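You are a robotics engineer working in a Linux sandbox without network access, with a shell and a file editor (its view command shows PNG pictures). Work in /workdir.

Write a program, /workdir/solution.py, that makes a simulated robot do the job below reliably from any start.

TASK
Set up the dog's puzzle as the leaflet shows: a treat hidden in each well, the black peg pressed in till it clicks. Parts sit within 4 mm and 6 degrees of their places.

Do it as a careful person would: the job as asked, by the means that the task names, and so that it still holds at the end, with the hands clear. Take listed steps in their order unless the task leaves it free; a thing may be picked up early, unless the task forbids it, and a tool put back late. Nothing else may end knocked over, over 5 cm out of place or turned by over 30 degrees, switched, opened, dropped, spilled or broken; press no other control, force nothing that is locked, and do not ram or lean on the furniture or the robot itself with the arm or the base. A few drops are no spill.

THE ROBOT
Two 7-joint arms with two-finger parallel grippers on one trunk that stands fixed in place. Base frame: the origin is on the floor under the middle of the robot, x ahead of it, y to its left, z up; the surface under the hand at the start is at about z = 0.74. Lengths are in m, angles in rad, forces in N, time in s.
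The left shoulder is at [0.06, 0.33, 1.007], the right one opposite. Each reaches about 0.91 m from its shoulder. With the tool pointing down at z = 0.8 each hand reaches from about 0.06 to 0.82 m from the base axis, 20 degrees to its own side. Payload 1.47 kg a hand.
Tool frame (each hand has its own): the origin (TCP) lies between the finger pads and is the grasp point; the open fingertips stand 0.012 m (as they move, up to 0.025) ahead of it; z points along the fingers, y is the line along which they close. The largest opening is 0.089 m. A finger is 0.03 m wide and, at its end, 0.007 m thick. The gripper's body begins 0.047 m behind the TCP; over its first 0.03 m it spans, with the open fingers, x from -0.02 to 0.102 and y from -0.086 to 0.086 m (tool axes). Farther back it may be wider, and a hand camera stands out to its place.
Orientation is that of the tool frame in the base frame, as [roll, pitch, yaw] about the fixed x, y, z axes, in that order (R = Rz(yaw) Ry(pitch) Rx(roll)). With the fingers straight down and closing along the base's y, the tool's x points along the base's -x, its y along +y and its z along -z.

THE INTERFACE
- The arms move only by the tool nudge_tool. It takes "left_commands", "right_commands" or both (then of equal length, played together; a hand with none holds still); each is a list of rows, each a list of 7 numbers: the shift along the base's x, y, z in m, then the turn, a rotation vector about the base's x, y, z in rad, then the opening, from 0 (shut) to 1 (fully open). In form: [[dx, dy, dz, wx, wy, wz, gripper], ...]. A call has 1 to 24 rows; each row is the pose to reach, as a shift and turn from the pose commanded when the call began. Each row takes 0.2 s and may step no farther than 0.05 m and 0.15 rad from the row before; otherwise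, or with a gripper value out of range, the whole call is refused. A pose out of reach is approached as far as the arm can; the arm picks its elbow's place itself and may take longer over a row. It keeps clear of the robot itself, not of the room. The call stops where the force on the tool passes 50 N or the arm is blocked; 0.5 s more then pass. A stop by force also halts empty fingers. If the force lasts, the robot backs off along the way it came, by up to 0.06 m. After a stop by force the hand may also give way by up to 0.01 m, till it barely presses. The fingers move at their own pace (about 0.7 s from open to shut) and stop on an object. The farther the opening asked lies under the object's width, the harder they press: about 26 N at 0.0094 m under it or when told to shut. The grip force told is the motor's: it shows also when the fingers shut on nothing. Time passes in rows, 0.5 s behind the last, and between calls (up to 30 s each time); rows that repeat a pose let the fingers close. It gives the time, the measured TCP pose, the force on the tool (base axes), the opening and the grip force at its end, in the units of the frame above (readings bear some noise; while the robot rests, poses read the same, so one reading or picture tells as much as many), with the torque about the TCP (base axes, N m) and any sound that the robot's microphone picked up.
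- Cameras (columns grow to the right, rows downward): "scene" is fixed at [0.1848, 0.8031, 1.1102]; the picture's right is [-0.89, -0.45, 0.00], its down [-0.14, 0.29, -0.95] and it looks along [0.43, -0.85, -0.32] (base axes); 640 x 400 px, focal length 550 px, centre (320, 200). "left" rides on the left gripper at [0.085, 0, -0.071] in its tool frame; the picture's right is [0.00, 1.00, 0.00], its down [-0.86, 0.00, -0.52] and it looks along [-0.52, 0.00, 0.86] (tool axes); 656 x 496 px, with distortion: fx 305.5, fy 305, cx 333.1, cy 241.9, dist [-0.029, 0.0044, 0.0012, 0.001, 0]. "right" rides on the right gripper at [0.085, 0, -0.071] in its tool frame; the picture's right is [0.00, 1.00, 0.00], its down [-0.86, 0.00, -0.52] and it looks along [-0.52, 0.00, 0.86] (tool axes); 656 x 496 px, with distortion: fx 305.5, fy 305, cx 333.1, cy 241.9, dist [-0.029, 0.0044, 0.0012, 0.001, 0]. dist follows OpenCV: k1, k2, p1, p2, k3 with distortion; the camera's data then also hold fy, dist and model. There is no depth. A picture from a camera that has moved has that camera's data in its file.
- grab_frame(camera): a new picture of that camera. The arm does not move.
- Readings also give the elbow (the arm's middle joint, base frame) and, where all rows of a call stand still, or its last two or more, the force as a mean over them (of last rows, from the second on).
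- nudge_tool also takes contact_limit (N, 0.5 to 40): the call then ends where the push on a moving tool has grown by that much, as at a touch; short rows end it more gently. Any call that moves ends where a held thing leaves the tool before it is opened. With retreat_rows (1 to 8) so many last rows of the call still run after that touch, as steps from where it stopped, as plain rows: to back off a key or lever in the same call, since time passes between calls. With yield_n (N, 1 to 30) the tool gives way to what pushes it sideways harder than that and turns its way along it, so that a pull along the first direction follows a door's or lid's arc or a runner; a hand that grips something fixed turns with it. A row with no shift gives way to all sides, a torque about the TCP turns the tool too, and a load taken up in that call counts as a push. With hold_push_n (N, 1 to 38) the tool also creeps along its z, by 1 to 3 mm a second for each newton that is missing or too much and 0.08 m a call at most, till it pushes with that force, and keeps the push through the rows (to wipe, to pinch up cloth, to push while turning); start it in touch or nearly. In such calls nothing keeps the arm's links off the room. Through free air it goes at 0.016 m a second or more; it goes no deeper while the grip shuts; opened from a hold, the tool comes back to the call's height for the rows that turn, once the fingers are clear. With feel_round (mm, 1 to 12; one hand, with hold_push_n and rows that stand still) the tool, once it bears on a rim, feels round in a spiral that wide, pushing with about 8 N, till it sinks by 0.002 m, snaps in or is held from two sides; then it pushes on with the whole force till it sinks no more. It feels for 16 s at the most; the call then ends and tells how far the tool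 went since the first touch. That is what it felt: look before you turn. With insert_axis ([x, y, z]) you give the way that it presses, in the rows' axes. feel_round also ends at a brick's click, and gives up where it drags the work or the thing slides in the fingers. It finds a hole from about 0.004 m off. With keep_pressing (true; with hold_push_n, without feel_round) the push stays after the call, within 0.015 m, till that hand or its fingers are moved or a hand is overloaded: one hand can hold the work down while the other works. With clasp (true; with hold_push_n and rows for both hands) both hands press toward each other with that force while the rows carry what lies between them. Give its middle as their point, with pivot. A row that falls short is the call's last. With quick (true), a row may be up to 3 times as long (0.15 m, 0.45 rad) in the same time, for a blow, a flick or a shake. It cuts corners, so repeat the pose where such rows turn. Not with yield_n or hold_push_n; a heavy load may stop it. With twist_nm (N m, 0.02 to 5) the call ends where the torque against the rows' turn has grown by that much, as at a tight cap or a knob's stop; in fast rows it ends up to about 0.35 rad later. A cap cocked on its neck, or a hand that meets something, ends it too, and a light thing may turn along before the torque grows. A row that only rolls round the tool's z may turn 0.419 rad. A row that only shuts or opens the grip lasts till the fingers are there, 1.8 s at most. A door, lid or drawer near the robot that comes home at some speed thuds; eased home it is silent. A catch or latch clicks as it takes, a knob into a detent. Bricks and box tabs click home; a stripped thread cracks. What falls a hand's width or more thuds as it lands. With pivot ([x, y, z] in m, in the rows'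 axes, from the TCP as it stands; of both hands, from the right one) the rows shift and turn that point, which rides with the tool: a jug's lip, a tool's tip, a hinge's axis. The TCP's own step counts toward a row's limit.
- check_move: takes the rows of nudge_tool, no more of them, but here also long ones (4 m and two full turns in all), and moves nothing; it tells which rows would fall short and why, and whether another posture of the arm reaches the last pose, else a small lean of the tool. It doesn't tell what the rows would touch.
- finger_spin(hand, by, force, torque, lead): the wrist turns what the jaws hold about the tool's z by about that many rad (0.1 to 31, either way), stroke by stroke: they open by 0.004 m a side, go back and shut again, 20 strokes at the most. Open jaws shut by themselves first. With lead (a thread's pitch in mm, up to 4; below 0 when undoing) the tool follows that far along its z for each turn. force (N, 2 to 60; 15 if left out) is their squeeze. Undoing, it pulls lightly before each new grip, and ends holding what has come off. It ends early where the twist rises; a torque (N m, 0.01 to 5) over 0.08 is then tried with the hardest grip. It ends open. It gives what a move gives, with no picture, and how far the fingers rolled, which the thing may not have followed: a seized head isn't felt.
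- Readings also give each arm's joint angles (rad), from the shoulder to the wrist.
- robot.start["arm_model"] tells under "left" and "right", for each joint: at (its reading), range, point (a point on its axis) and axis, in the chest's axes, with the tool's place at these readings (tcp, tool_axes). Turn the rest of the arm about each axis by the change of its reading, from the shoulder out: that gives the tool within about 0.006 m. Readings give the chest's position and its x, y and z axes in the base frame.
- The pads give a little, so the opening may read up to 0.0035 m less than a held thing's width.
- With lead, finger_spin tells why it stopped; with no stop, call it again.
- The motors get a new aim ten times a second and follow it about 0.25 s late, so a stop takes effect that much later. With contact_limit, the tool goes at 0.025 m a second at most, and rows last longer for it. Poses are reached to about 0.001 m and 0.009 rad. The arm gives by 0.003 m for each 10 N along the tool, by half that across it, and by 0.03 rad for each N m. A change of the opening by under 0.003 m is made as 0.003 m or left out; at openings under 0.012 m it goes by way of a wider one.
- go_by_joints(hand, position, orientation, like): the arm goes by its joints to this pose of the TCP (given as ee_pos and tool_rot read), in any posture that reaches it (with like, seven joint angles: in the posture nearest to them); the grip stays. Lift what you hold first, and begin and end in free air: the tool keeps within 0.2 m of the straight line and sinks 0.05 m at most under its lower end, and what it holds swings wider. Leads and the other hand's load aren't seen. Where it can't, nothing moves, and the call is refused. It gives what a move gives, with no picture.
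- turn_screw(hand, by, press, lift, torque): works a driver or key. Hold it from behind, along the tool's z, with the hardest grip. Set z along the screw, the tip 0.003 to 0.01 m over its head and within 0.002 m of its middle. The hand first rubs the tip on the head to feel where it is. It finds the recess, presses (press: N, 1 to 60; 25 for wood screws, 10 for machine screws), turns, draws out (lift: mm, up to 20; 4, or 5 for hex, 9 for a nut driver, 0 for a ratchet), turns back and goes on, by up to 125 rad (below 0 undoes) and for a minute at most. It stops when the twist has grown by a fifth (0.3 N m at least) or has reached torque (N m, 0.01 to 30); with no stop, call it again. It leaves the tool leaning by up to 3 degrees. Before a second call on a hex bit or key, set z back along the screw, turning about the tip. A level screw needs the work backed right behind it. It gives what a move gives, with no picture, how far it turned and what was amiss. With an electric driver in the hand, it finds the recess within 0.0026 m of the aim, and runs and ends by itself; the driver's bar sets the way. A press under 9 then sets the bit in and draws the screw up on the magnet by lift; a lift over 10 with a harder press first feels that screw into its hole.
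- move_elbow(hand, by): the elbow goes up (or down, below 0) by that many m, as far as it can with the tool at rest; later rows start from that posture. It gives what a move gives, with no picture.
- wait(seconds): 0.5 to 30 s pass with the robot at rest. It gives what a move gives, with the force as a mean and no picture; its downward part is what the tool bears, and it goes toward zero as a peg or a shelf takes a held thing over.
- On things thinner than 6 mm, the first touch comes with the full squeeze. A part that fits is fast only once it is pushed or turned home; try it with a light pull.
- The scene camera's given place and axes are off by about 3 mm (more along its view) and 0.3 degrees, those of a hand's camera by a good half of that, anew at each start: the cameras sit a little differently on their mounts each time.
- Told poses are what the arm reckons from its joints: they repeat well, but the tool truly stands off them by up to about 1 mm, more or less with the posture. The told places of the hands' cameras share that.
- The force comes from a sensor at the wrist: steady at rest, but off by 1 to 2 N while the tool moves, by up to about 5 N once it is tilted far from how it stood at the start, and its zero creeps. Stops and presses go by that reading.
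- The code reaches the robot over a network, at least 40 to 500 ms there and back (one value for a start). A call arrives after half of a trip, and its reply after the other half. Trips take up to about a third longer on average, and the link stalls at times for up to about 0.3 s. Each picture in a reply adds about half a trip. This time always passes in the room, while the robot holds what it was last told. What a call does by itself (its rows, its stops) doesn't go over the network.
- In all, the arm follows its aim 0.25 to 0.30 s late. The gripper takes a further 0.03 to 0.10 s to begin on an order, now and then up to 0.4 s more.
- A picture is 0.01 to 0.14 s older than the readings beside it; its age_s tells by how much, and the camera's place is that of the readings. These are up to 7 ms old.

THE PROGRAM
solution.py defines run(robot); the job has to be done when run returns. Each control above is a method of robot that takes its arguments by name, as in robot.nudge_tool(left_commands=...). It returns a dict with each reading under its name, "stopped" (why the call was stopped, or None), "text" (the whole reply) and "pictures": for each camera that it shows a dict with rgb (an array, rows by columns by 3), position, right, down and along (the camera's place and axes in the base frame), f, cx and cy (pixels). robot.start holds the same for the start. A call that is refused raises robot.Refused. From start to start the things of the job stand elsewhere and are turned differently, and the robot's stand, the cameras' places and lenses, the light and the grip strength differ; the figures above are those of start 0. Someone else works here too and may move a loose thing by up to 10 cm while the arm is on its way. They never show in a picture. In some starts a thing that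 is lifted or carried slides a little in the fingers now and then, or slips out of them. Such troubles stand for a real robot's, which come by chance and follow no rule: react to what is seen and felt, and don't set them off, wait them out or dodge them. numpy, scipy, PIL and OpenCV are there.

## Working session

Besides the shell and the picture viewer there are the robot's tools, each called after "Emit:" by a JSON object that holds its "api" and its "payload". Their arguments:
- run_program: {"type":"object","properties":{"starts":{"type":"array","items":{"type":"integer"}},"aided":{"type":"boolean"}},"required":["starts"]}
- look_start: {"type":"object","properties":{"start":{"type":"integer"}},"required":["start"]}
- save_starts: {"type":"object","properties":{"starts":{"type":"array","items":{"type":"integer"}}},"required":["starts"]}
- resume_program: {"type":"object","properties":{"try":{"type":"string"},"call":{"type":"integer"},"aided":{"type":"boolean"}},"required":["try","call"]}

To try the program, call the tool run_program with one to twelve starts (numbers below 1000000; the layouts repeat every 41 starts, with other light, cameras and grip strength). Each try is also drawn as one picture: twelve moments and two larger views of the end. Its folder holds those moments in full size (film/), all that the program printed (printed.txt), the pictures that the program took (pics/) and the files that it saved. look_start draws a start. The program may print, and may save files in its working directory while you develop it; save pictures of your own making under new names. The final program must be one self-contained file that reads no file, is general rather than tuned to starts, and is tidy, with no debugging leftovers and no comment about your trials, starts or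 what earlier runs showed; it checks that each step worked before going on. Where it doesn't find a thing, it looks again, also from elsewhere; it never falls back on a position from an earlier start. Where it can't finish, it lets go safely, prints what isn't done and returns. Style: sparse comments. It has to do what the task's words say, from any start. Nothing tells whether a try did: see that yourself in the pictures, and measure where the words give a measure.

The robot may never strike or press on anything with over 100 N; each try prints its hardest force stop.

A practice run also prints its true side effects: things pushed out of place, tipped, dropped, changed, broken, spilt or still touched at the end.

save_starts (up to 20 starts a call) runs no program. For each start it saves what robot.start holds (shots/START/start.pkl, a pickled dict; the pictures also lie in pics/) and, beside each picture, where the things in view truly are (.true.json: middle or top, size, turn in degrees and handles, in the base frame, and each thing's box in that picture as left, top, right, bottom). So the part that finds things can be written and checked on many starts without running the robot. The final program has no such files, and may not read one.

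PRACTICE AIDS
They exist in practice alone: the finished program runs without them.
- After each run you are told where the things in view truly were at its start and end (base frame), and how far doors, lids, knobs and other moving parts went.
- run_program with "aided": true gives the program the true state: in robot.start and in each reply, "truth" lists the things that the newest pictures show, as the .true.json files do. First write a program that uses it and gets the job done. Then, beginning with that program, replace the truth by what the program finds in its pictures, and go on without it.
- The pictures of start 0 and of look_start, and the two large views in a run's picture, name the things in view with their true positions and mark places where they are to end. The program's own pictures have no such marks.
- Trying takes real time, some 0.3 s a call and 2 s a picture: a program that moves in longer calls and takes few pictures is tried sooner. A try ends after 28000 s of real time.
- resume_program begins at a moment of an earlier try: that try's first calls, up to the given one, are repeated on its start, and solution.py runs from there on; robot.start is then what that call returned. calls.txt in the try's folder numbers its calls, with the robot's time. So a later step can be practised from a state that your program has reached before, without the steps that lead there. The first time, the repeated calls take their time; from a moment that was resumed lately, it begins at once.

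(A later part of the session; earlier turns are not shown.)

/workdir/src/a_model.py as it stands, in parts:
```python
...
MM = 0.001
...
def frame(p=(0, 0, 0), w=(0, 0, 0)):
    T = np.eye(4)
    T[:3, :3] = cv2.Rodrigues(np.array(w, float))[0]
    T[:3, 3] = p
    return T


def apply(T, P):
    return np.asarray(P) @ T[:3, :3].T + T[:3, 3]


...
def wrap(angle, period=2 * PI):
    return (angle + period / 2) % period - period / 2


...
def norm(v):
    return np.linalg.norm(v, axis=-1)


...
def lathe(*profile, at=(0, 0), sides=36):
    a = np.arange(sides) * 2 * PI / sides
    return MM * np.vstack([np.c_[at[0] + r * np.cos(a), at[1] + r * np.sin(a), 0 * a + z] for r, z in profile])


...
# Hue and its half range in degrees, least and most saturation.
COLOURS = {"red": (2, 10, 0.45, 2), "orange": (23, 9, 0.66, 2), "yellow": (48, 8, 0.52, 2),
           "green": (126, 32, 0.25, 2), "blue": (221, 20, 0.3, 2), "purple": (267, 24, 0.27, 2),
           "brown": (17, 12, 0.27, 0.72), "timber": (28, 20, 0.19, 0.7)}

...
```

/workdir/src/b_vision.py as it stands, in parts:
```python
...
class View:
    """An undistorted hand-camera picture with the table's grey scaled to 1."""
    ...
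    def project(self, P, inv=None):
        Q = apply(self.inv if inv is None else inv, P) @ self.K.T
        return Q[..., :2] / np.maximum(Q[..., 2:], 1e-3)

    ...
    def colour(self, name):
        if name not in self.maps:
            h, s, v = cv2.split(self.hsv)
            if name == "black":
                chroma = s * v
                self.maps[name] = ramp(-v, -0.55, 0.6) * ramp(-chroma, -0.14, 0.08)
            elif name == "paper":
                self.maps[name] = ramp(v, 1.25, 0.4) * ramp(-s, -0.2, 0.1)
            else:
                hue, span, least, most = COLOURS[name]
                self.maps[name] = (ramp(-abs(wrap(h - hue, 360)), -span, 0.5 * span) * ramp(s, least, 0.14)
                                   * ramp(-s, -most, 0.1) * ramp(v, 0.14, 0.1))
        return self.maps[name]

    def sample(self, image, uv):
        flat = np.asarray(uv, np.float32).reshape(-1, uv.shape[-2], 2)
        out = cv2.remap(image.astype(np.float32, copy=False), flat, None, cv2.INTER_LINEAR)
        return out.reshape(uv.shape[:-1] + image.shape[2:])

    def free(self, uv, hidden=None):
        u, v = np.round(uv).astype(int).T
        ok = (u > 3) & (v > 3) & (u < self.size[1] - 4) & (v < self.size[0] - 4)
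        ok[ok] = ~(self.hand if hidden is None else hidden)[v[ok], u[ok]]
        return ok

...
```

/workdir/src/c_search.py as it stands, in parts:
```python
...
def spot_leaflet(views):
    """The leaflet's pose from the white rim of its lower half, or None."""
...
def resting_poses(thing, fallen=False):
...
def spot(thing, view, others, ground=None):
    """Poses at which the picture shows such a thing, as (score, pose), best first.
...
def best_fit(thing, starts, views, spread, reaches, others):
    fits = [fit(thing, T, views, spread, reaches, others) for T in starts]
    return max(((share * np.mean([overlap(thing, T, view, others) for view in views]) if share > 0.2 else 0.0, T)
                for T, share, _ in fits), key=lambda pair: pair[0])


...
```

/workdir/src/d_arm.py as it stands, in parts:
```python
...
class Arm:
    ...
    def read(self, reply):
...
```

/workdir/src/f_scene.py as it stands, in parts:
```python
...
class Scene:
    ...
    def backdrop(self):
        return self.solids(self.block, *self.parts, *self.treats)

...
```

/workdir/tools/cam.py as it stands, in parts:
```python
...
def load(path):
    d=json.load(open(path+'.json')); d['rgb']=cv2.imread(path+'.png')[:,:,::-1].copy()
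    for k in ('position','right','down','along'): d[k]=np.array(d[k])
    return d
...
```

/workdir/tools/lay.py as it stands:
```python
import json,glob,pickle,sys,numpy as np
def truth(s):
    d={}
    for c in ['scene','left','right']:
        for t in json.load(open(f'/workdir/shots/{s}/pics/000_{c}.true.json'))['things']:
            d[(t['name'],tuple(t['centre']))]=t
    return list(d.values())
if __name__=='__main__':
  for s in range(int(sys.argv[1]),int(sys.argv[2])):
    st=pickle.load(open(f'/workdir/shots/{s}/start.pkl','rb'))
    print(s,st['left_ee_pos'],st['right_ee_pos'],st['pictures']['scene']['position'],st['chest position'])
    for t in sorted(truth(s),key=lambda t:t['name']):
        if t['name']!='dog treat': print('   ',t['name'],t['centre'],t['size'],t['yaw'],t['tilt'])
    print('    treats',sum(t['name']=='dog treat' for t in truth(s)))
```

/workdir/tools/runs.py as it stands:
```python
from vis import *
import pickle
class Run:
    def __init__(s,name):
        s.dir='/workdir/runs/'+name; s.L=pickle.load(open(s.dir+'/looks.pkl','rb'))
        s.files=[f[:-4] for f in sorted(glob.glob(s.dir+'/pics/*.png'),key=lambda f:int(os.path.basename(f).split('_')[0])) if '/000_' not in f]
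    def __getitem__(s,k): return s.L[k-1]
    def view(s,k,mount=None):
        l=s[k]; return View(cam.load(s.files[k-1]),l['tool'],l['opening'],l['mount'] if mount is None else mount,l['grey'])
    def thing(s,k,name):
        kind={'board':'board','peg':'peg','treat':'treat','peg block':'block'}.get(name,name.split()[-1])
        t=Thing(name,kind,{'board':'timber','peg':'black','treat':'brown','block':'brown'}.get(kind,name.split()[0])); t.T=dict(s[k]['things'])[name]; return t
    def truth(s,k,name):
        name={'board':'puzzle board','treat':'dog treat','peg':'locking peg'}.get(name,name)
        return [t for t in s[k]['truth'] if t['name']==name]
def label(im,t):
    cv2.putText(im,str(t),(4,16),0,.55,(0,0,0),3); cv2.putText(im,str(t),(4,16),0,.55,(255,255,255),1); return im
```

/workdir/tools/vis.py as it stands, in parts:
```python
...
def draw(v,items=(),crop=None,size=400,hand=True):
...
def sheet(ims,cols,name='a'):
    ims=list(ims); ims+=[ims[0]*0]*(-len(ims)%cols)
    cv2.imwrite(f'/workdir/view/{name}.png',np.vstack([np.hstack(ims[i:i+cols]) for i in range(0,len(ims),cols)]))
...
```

View /workdir/view/a.png

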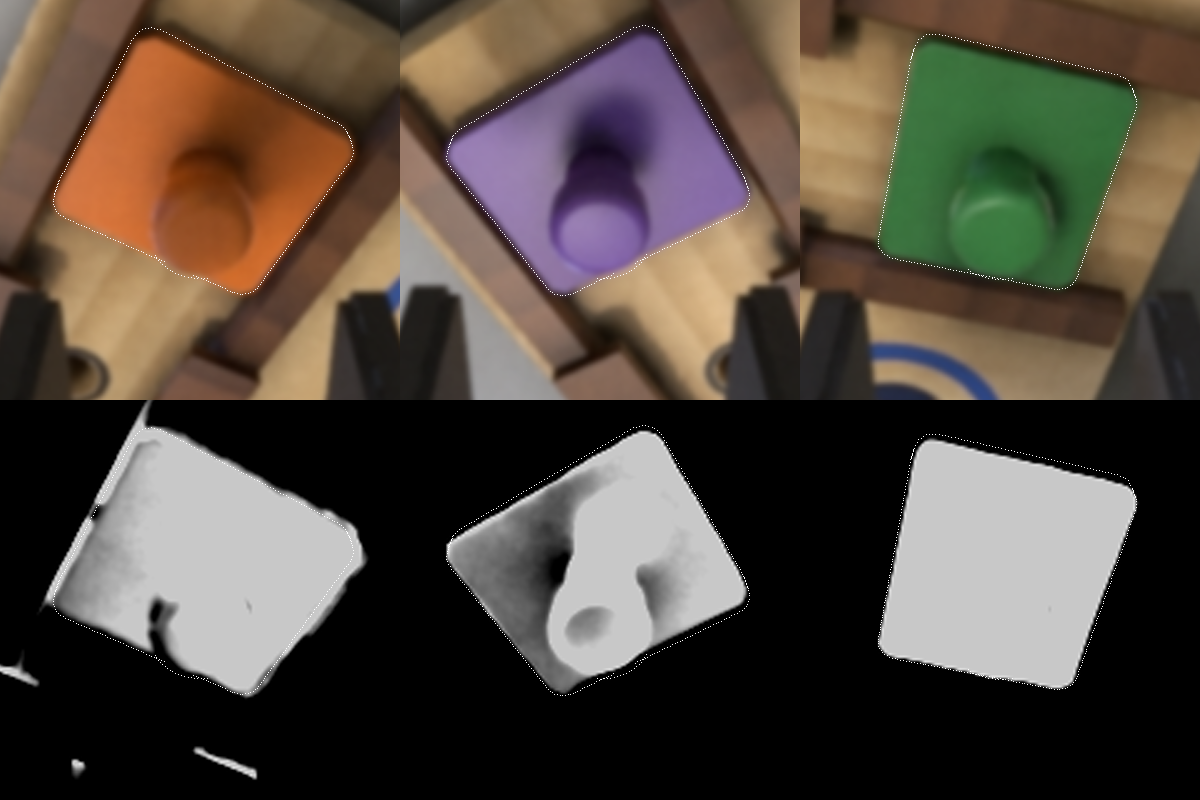

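```bash
cd /workdir/tools; cat > t7.py <<'E'
from runs import *
import collections
S=collections.defaultdict(list)
def add(v,truth,tag):
    for t in truth:
        n=t['name']; Y=UP*np.radians(t['yaw'])
        if n.endswith('slider') and t['tilt']<3:
            sets={n:apply(frame(np.array(t['centre'])-(0,0,.017),Y),MM*np.array([(x,y,7) for x in (-19,19) for y in (-17,0,17)]))}
        elif n.endswith('lid') and t['tilt']<3: sets={n:apply(frame(np.array(t['centre'])-(0,0,.0195),Y),lathe((20,12),sides=8))}
        elif n=='puzzle board':
            B=frame(np.array(t['centre'])-(0,0,.023),Y)
            sets={'timber':apply(B,MM*np.array([(x,y,32) for x in (-140,-48,48,140) for y in (-85,-50,-15)])),'rail':apply(B,MM*np.array([(x,y,46) for x in range(-130,50,30) for y in (13,77)]))}
        elif n=='dog treat' and t['centre'][2]<.753: sets={'treat':np.array([t['centre']])+(0,0,.008)}
        else: continue
        for n,P in sets.items():
            uv=v.project(P); uv=uv[v.free(uv)]
            if len(uv)>=len(P)*.5:
                c=np.median(v.sample(v.rgb,uv),0); h=cv2.cvtColor(c[None,None].astype(np.float32),cv2.COLOR_RGB2HSV)[0,0]
                S[n].append((wrap(h[0],360) if 'red' in n else h[0],h[1],h[2],c[0]-c[1],h[1]*h[2]))
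for s in range(20):
    for c in ('left','right'):
        p=f'/workdir/shots/{s}/pics/000_{c}'; add(view(p),json.load(open(p+'.true.json'))['things'],s)
for name in ('007_start0','007_start1','007_start2'):
    R=Run(name)
    for k,l in enumerate(R.L,1):
        if not l['load']: add(R.view(k),l['truth'],name)
for n in sorted(S):
    a=np.array(S[n]); print(n.ljust(14),len(a),' | '.join(nm+' '+' '.join('%.2f'%x if i else '%.0f'%x for x in np.percentile(a[:,i],[1,5,50,95,99])) for i,nm in enumerate(('h','s','v','r-g','c'))))
a=np.array(S['orange slider']); print(a[np.argsort(a[:,1])[:8]])
E
python t7.py
```

```text
blue lid       53 h 219 220 222 227 227 | s 0.34 0.34 0.66 0.69 0.70 | v 0.76 0.85 1.07 1.32 1.36 | r-g -0.26 -0.25 -0.20 -0.10 -0.09 | c 0.43 0.45 0.65 0.80 0.82
cup lid        4 h 2 7 52 224 247 | s 0.02 0.02 0.06 0.10 0.10 | v 0.26 0.26 0.34 0.36 0.36 | r-g -0.00 -0.00 0.00 0.02 0.02 | c 0.00 0.01 0.02 0.03 0.04
green slider   52 h 52 106 122 126 126 | s 0.22 0.26 0.47 0.50 0.51 | v 0.48 0.57 0.71 0.92 1.00 | r-g -0.44 -0.41 -0.31 -0.16 0.02 | c 0.15 0.21 0.31 0.41 0.44
orange slider  53 h 19 20 23 25 25 | s 0.51 0.54 0.79 0.83 0.85 | v 0.85 0.98 1.33 1.56 1.64 | r-g 0.30 0.36 0.64 0.72 0.77 | c 0.49 0.56 1.02 1.18 1.26
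purple slider  48 h 19 263 268 278 301 | s 0.26 0.33 0.51 0.55 0.56 | v 0.39 0.63 0.85 1.04 1.20 | r-g 0.08 0.12 0.20 0.25 0.26 | c 0.15 0.21 0.42 0.53 0.54
rail           90 h 17 18 22 23 24 | s 0.30 0.31 0.48 0.53 0.55 | v 0.59 0.63 0.79 1.06 1.08 | r-g 0.17 0.19 0.23 0.28 0.30 | c 0.27 0.28 0.37 0.44 0.46
red lid        31 h 1 1 2 3 3 | s 0.56 0.65 0.74 0.78 0.78 | v 0.95 1.00 1.18 1.48 1.56 | r-g 0.68 0.71 0.81 1.04 1.09 | c 0.71 0.74 0.83 1.08 1.12
timber         97 h 33 33 35 36 37 | s 0.31 0.33 0.39 0.42 0.43 | v 1.20 1.30 1.49 1.68 1.71 | r-g 0.19 0.20 0.24 0.28 0.29 | c 0.46 0.48 0.56 0.66 0.69
treat          281 h 15 17 19 20 21 | s 0.26 0.37 0.51 0.54 0.55 | v 0.59 0.74 0.94 1.13 1.20 | r-g 0.19 0.22 0.33 0.42 0.44 | c 0.26 0.31 0.47 0.61 0.64
yellow lid     35 h 45 46 47 48 49 | s 0.55 0.63 0.76 0.82 0.83 | v 1.14 1.31 1.55 1.96 2.09 | r-g 0.18 0.19 0.25 0.31 0.34 | c 0.84 0.91 1.15 1.37 1.49
[[23.41  0.51  0.86  0.27  0.44]
 [20.83  0.52  1.1   0.37  0.57]
 [20.36  0.54  1.38  0.49  0.74]
 [20.01  0.54  1.27  0.46  0.69]
 [22.11  0.56  0.98  0.34  0.54]
 [20.63  0.57  1.28  0.48  0.73]
 [19.19  0.64  1.55  0.67  0.99]
 [18.54  0.65  1.57  0.71  1.03]]
```

```bash
cd /workdir; python - <<'E'
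def sub(path, old, new, count=1):
    s=open(path).read(); assert old in s, (path, old[:50]); open(path,'w').write(s.replace(old,new,count))
sub('src/a_model.py','''COLOURS = {"red": (2, 10, 0.45, 2), "orange": (23, 9, 0.66, 2), "yellow": (48, 8, 0.52, 2),
           "green": (126, 32, 0.25, 2), "blue": (221, 20, 0.3, 2), "purple": (267, 24, 0.27, 2),
           "brown": (17, 12, 0.27, 0.72), "timber": (28, 20, 0.19, 0.7)}''','''COLOURS = {"red": (1, 10, 0.38, 2), "orange": (22, 9, 0.66, 2), "yellow": (49, 8, 0.44, 2),
           "green": (124, 36, 0.19, 2), "blue": (221, 20, 0.24, 2), "purple": (278, 34, 0.19, 2),
           "brown": (17, 12, 0.24, 0.72), "timber": (28, 20, 0.19, 0.7)}''')
sub('src/b_vision.py','''                hue, span, least, most = COLOURS[name]
''','''                hue, span, least, most = COLOURS[name]
                if name == "orange":        # gloss pales it, but it stays redder than wood
                    s = np.maximum(s, self.rgb[..., 0] - self.rgb[..., 1] + 0.29)
''')
E
cd tools; cat > spottest.py <<'E'
from runs import *
import collections
S=collections.defaultdict(list)
for s in range(int(sys.argv[1]),int(sys.argv[2])):
    vs={c:view(f'/workdir/shots/{s}/pics/000_{c}') for c in ('left','right')}
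    sc=Scene(); sc.leaflet.T=spot_leaflet(list(vs.values())); bs,sc.board.T=max(map(spot_board,vs.values()),key=lambda p:p[0]); S['board'].append(bs)
    for c,v in vs.items():
        tr=json.load(open(f'/workdir/shots/{s}/pics/000_{c}.true.json'))['things']
        for th in sc.parts+[sc.block]:
            t=[t for t in tr if t['name']=={'peg':'locking peg'}.get(th.name,th.name)]
            f=spot(th,v,sc.backdrop())
            vis=t and v.free(v.project(np.array(t[0]['centre'])+MM*np.array([(35,0,0),(-35,0,0),(0,35,0),(0,-35,0)]))).all()
            ok=f and t and norm(apply(f[0][1],th.middle)-t[0]['centre'])<0.012
            if vis: S[th.name].append(f[0][0] if ok else 0)
            if f and not ok: print('false',s,c,th.name,round(f[0][0],2),apply(f[0][1],th.middle),t and t[0]['centre'])
for n in S: print(n,np.sort(S[n])[:10],len(S[n]))
E
(python spottest.py 0 10 > /tmp/a.txt &  python spottest.py 10 20 > /tmp/b.txt; wait); cat /tmp/a.txt /tmp/b.txt; python t5.py | tail -21
```

```text
false 1 right peg block 0.85 [ 0.71 -0.27  0.75] []
false 2 left peg block 0.92 [ 0.71 -0.34  0.75] []
false 2 right peg block 0.88 [ 0.71 -0.32  0.75] []
false 4 left peg block 0.89 [ 0.7  -0.32  0.75] []
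false 4 right peg block 0.84 [ 0.7  -0.33  0.75] []
false 8 left peg 0.49 [0.68 0.54 0.75] [0.763, -0.006, 0.75]
false 9 right peg 0.37 [ 0.51 -0.2   0.75] [0.761, -0.397, 0.75]
false 9 right peg block 0.85 [ 0.71 -0.32  0.75] []
board [1.52 1.66 1.76 1.78 1.93 1.93 2.02 2.08 2.14 2.23] 10
blue lid [0.76 0.9  0.93 0.94 0.94 0.95 0.95 0.95 0.95 0.96] 12
yellow lid [0.   0.87 0.92 0.92 0.93 0.94 0.95 0.95 0.96 0.96] 10
red lid [0.8  0.83 0.84 0.86 0.89 0.9  0.91 0.93 0.94 0.94] 11
peg block [0.82 0.82 0.86 0.87 0.87 0.9  0.91] 7
green slider [0.91 0.93 0.93 0.94 0.94 0.94 0.95 0.95 0.96 0.96] 12
orange slider [0.76 0.81 0.84 0.85 0.86 0.86 0.89 0.91 0.91 0.95] 10
purple slider [0.9  0.92 0.94 0.94 0.96 0.97] 6
peg [0.46 0.52 0.52 0.53 0.54 0.54 0.54 0.55 0.63 0.64] 11
false 12 right peg block 0.85 [ 0.7  -0.37  0.75] []
false 16 left peg block 0.88 [ 0.71 -0.37  0.75] []
false 18 left peg block 0.93 [ 0.71 -0.33  0.75] []
false 18 right peg block 0.84 [ 0.7  -0.32  0.75] []
false 19 right peg 0.55 [ 0.65 -0.37  0.75] [0.605, -0.184, 0.75]
board [1.74 1.84 1.85 2.16 2.2  2.23 2.23 2.34 2.41 2.42] 10
yellow lid [0.74 0.79 0.83 0.85 0.9  0.91 0.91 0.95 0.96] 9
green slider [0.89 0.92 0.95 0.95 0.96 0.96 0.96 0.97] 8
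purple slider [0.87 0.93 0.94 0.94 0.94 0.96 0.96 0.98] 8
peg block [0.83 0.85 0.86 0.87 0.89 0.89] 6
blue lid [0.66 0.75 0.77 0.89 0.9  0.92 0.94 0.94 0.96 0.97] 11
red lid [0.84 0.88 0.89 0.91 0.91 0.92 0.93 0.93 0.94] 9
peg [0.   0.6  0.61 0.63 0.67 0.67 0.68 0.69 0.7  0.72] 12
orange slider [0.82 0.83 0.83 0.84 0.86 0.88 0.92] 7
007_start1 22 take<shift [0.574, -0.007, 0.789] 0
    0 0.75 [-0.  -0.5 -1.1] 0 | 0.75 [-0.  -0.5 -1.1] 0 | 0.75 [-0.  -0.5 -1.1] 0
    0 0.92 [-0.3 -2.3 -3.3] 0 | 0.91 [-0.3 -2.3 -3.3] 0 | 0.91 [-0.3 -2.3 -3.3] 0
    0 0.88 [-0.7 -2.7 -1.9] 3 | 0.88 [-0.6 -2.7 -1.8] 4 | 0.88 [-0.6 -2.6 -1.9] 3
    5 0.98 [ 0.  -0.  -0.6] 0 | 0.98 [ 0.   0.  -0.6] 0 | 0.98 [ 0.  -0.  -0.6] 0
    5 0.98 [ 0.1  0.2 -1.3] 0 | 0.98 [ 0.1  0.3 -1.3] 0 | 0.98 [ 0.1  0.2 -1.3] 0
    5 0.98 [ 0.1  0.1 -1.2] 0 | 0.98 [ 0.7  0.4 -0.6] 3 | 0.98 [2.3 1.6 0.3] 7
007_start1 26 take<shift [0.576, -0.007, 0.789] 0
    0 0.87 [-0.2 -0.3 -0.7] 0 | 0.87 [-0.2 -0.3 -0.7] 0 | 0.87 [-0.2 -0.3 -0.7] 0
    0 0.87 [-0.6 -0.5 -1.5] 0 | 0.88 [-0.6 -0.5 -1.4] 0 | 0.87 [-0.6 -0.4 -1.4] 0
    0 0.88 [-0.4 -0.4 -1.3] 0 | 0.87 [-0.5 -0.3 -1.5] 1 | 0.88 [-0.4 -0.3 -1.4] 0
    5 0.90 [-0.3 -0.6 -0.7] 0 | 0.91 [-0.2 -0.4 -0.7] 0 | 0.91 [-0.2 -0.3 -0.7] 0
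    5 0.92 [-0.8 -0.5 -1.8] 0 | 0.95 [-0.9 -0.9 -1.9] 0 | 0.95 [-0.9 -0.9 -2. ] 0
    5 0.94 [-0.8 -0.8 -2.3] 1 | 0.94 [-0.7 -0.7 -2.2] 2 | 0.90 [-1.2 -1.9 -2.5] 2
007_start1 30 take<shift [0.576, -0.007, 0.789] 0
    0 0.72 [-0.4  0.8 -1.9] 0 | 0.72 [-0.4  0.8 -1.9] 0 | 0.74 [-0.4  0.9 -2. ] 0
    0 0.88 [-2.5  2.2 -5. ] 0 | 0.87 [-2.5  2.2 -5. ] 0 | 0.87 [-2.5  2.1 -4.9] 0
    0 0.83 [-3.2  1.5 -4.2] 4 | 0.83 [-3.2  1.5 -4. ] 4 | 0.83 [-3.3  1.5 -4.1] 4
    5 0.57 [-1.7  1.2 -0.5] 0 | 0.57 [-1.7  1.2 -0.5] 0 | 0.57 [-1.7  1.2 -0.4] 0
    5 0.92 [-3.9  2.6 -8.4] 0 | 0.92 [-3.9  2.6 -8.4] 0 | 0.92 [-3.9  2.6 -8.4] 0
    5 0.93 [-3.7  2.5 -7.9] 0 | 0.93 [-3.6  2.4 -7.8] 0 | 0.93 [-3.8  2.4 -8. ] 0
```

```bash
cd /workdir/tools; python - <<'E'
from lay import *
for s in range(20):
    o=[(t['name'],t['centre'],t['size']) for t in truth(s) if not any(w in t['name'] for w in ('treat','slider','blue lid','red lid','yellow lid','peg','board','leaflet'))]
    if o: print(s,o)
E
cat > t8.py <<'E'
from runs import *
ims=[];ims2=[]
def add(v,th,T,c,lab):
    ims.append(label(draw(v,[(th,T)] if T is not None else [],(c,45),200,False),lab))
    w=View.__new__(View); w.__dict__=dict(v.__dict__); w.rgb=np.repeat(v.colour(th.colour)[...,None],3,2)*1.6; ims2.append(draw(w,[],(c,45),200,False))
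for s,c in ((8,'left'),(9,'right'),(19,'right'),(0,'right'),(1,'right'),(2,'right'),(4,'right'),(12,'right'),(16,'right')):
    vs={c:view(f'/workdir/shots/{s}/pics/000_{c}') for c in ('left','right')}; v=vs[c]
    sc=Scene(); sc.leaflet.T=spot_leaflet(list(vs.values())); bs,sc.board.T=max(map(spot_board,vs.values()),key=lambda p:p[0])
    f=spot(sc.peg,v,sc.backdrop())
    for score,T in f[:2]: add(v,sc.peg,T,v.project(apply(T,sc.peg.middle)),'%d %.2f'%(s,score))
R=Run('007_start2')
for k in (36,45,47,51,64,65,66):
    v=R.view(k,MM*np.array([-0.83,-0.67,1.87,-0.5,1.86,0.25])); th=R.thing(k,'peg'); t=R.truth(k,'peg')[0]
    at=frame(np.array(t['centre']))
    st=[at@frame(-apply(S,th.middle))@S for S in (resting_poses(th) if k<60 else [np.eye(4)])]
    score,T=best_fit(th,st,[v],FLAT,(12,8,5,3,3),[]); c=v.project(t['centre']); 
    ims.append(label(draw(v,[(th,T)],(c,90),200,False),'%d %.2f'%(k,score)))
    v.rgb=np.repeat(v.colour(th.colour)[...,None],3,2)*1.6; ims2.append(draw(v,[],(c,90),200,False))
rows=[]
for i in range(0,len(ims),7):
    for L in (ims,ims2): rows+=(L[i:i+7]+[ims[0]*0]*7)[:7]
sheet(rows,7)
E
python t8.py
```

```text
6 [('cup lid', [0.597, 0.807, 0.747], [0.055, 0.055, 0.015])]
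9 [('cup lid', [0.597, 0.807, 0.747], [0.055, 0.055, 0.015]), ('grounds cup', [0.587, 0.907, 0.774], [0.055, 0.055, 0.068])]
10 [('cup lid', [0.597, 0.807, 0.747], [0.055, 0.055, 0.015])]
12 [('cup lid', [0.597, 0.757, 0.747], [0.055, 0.055, 0.015]), ('grounds cup', [0.587, 0.857, 0.774], [0.055, 0.055, 0.068])]
14 [('cup lid', [0.597, 0.707, 0.747], [0.055, 0.055, 0.015]), ('grounds cup', [0.587, 0.807, 0.774], [0.055, 0.055, 0.068])]
```

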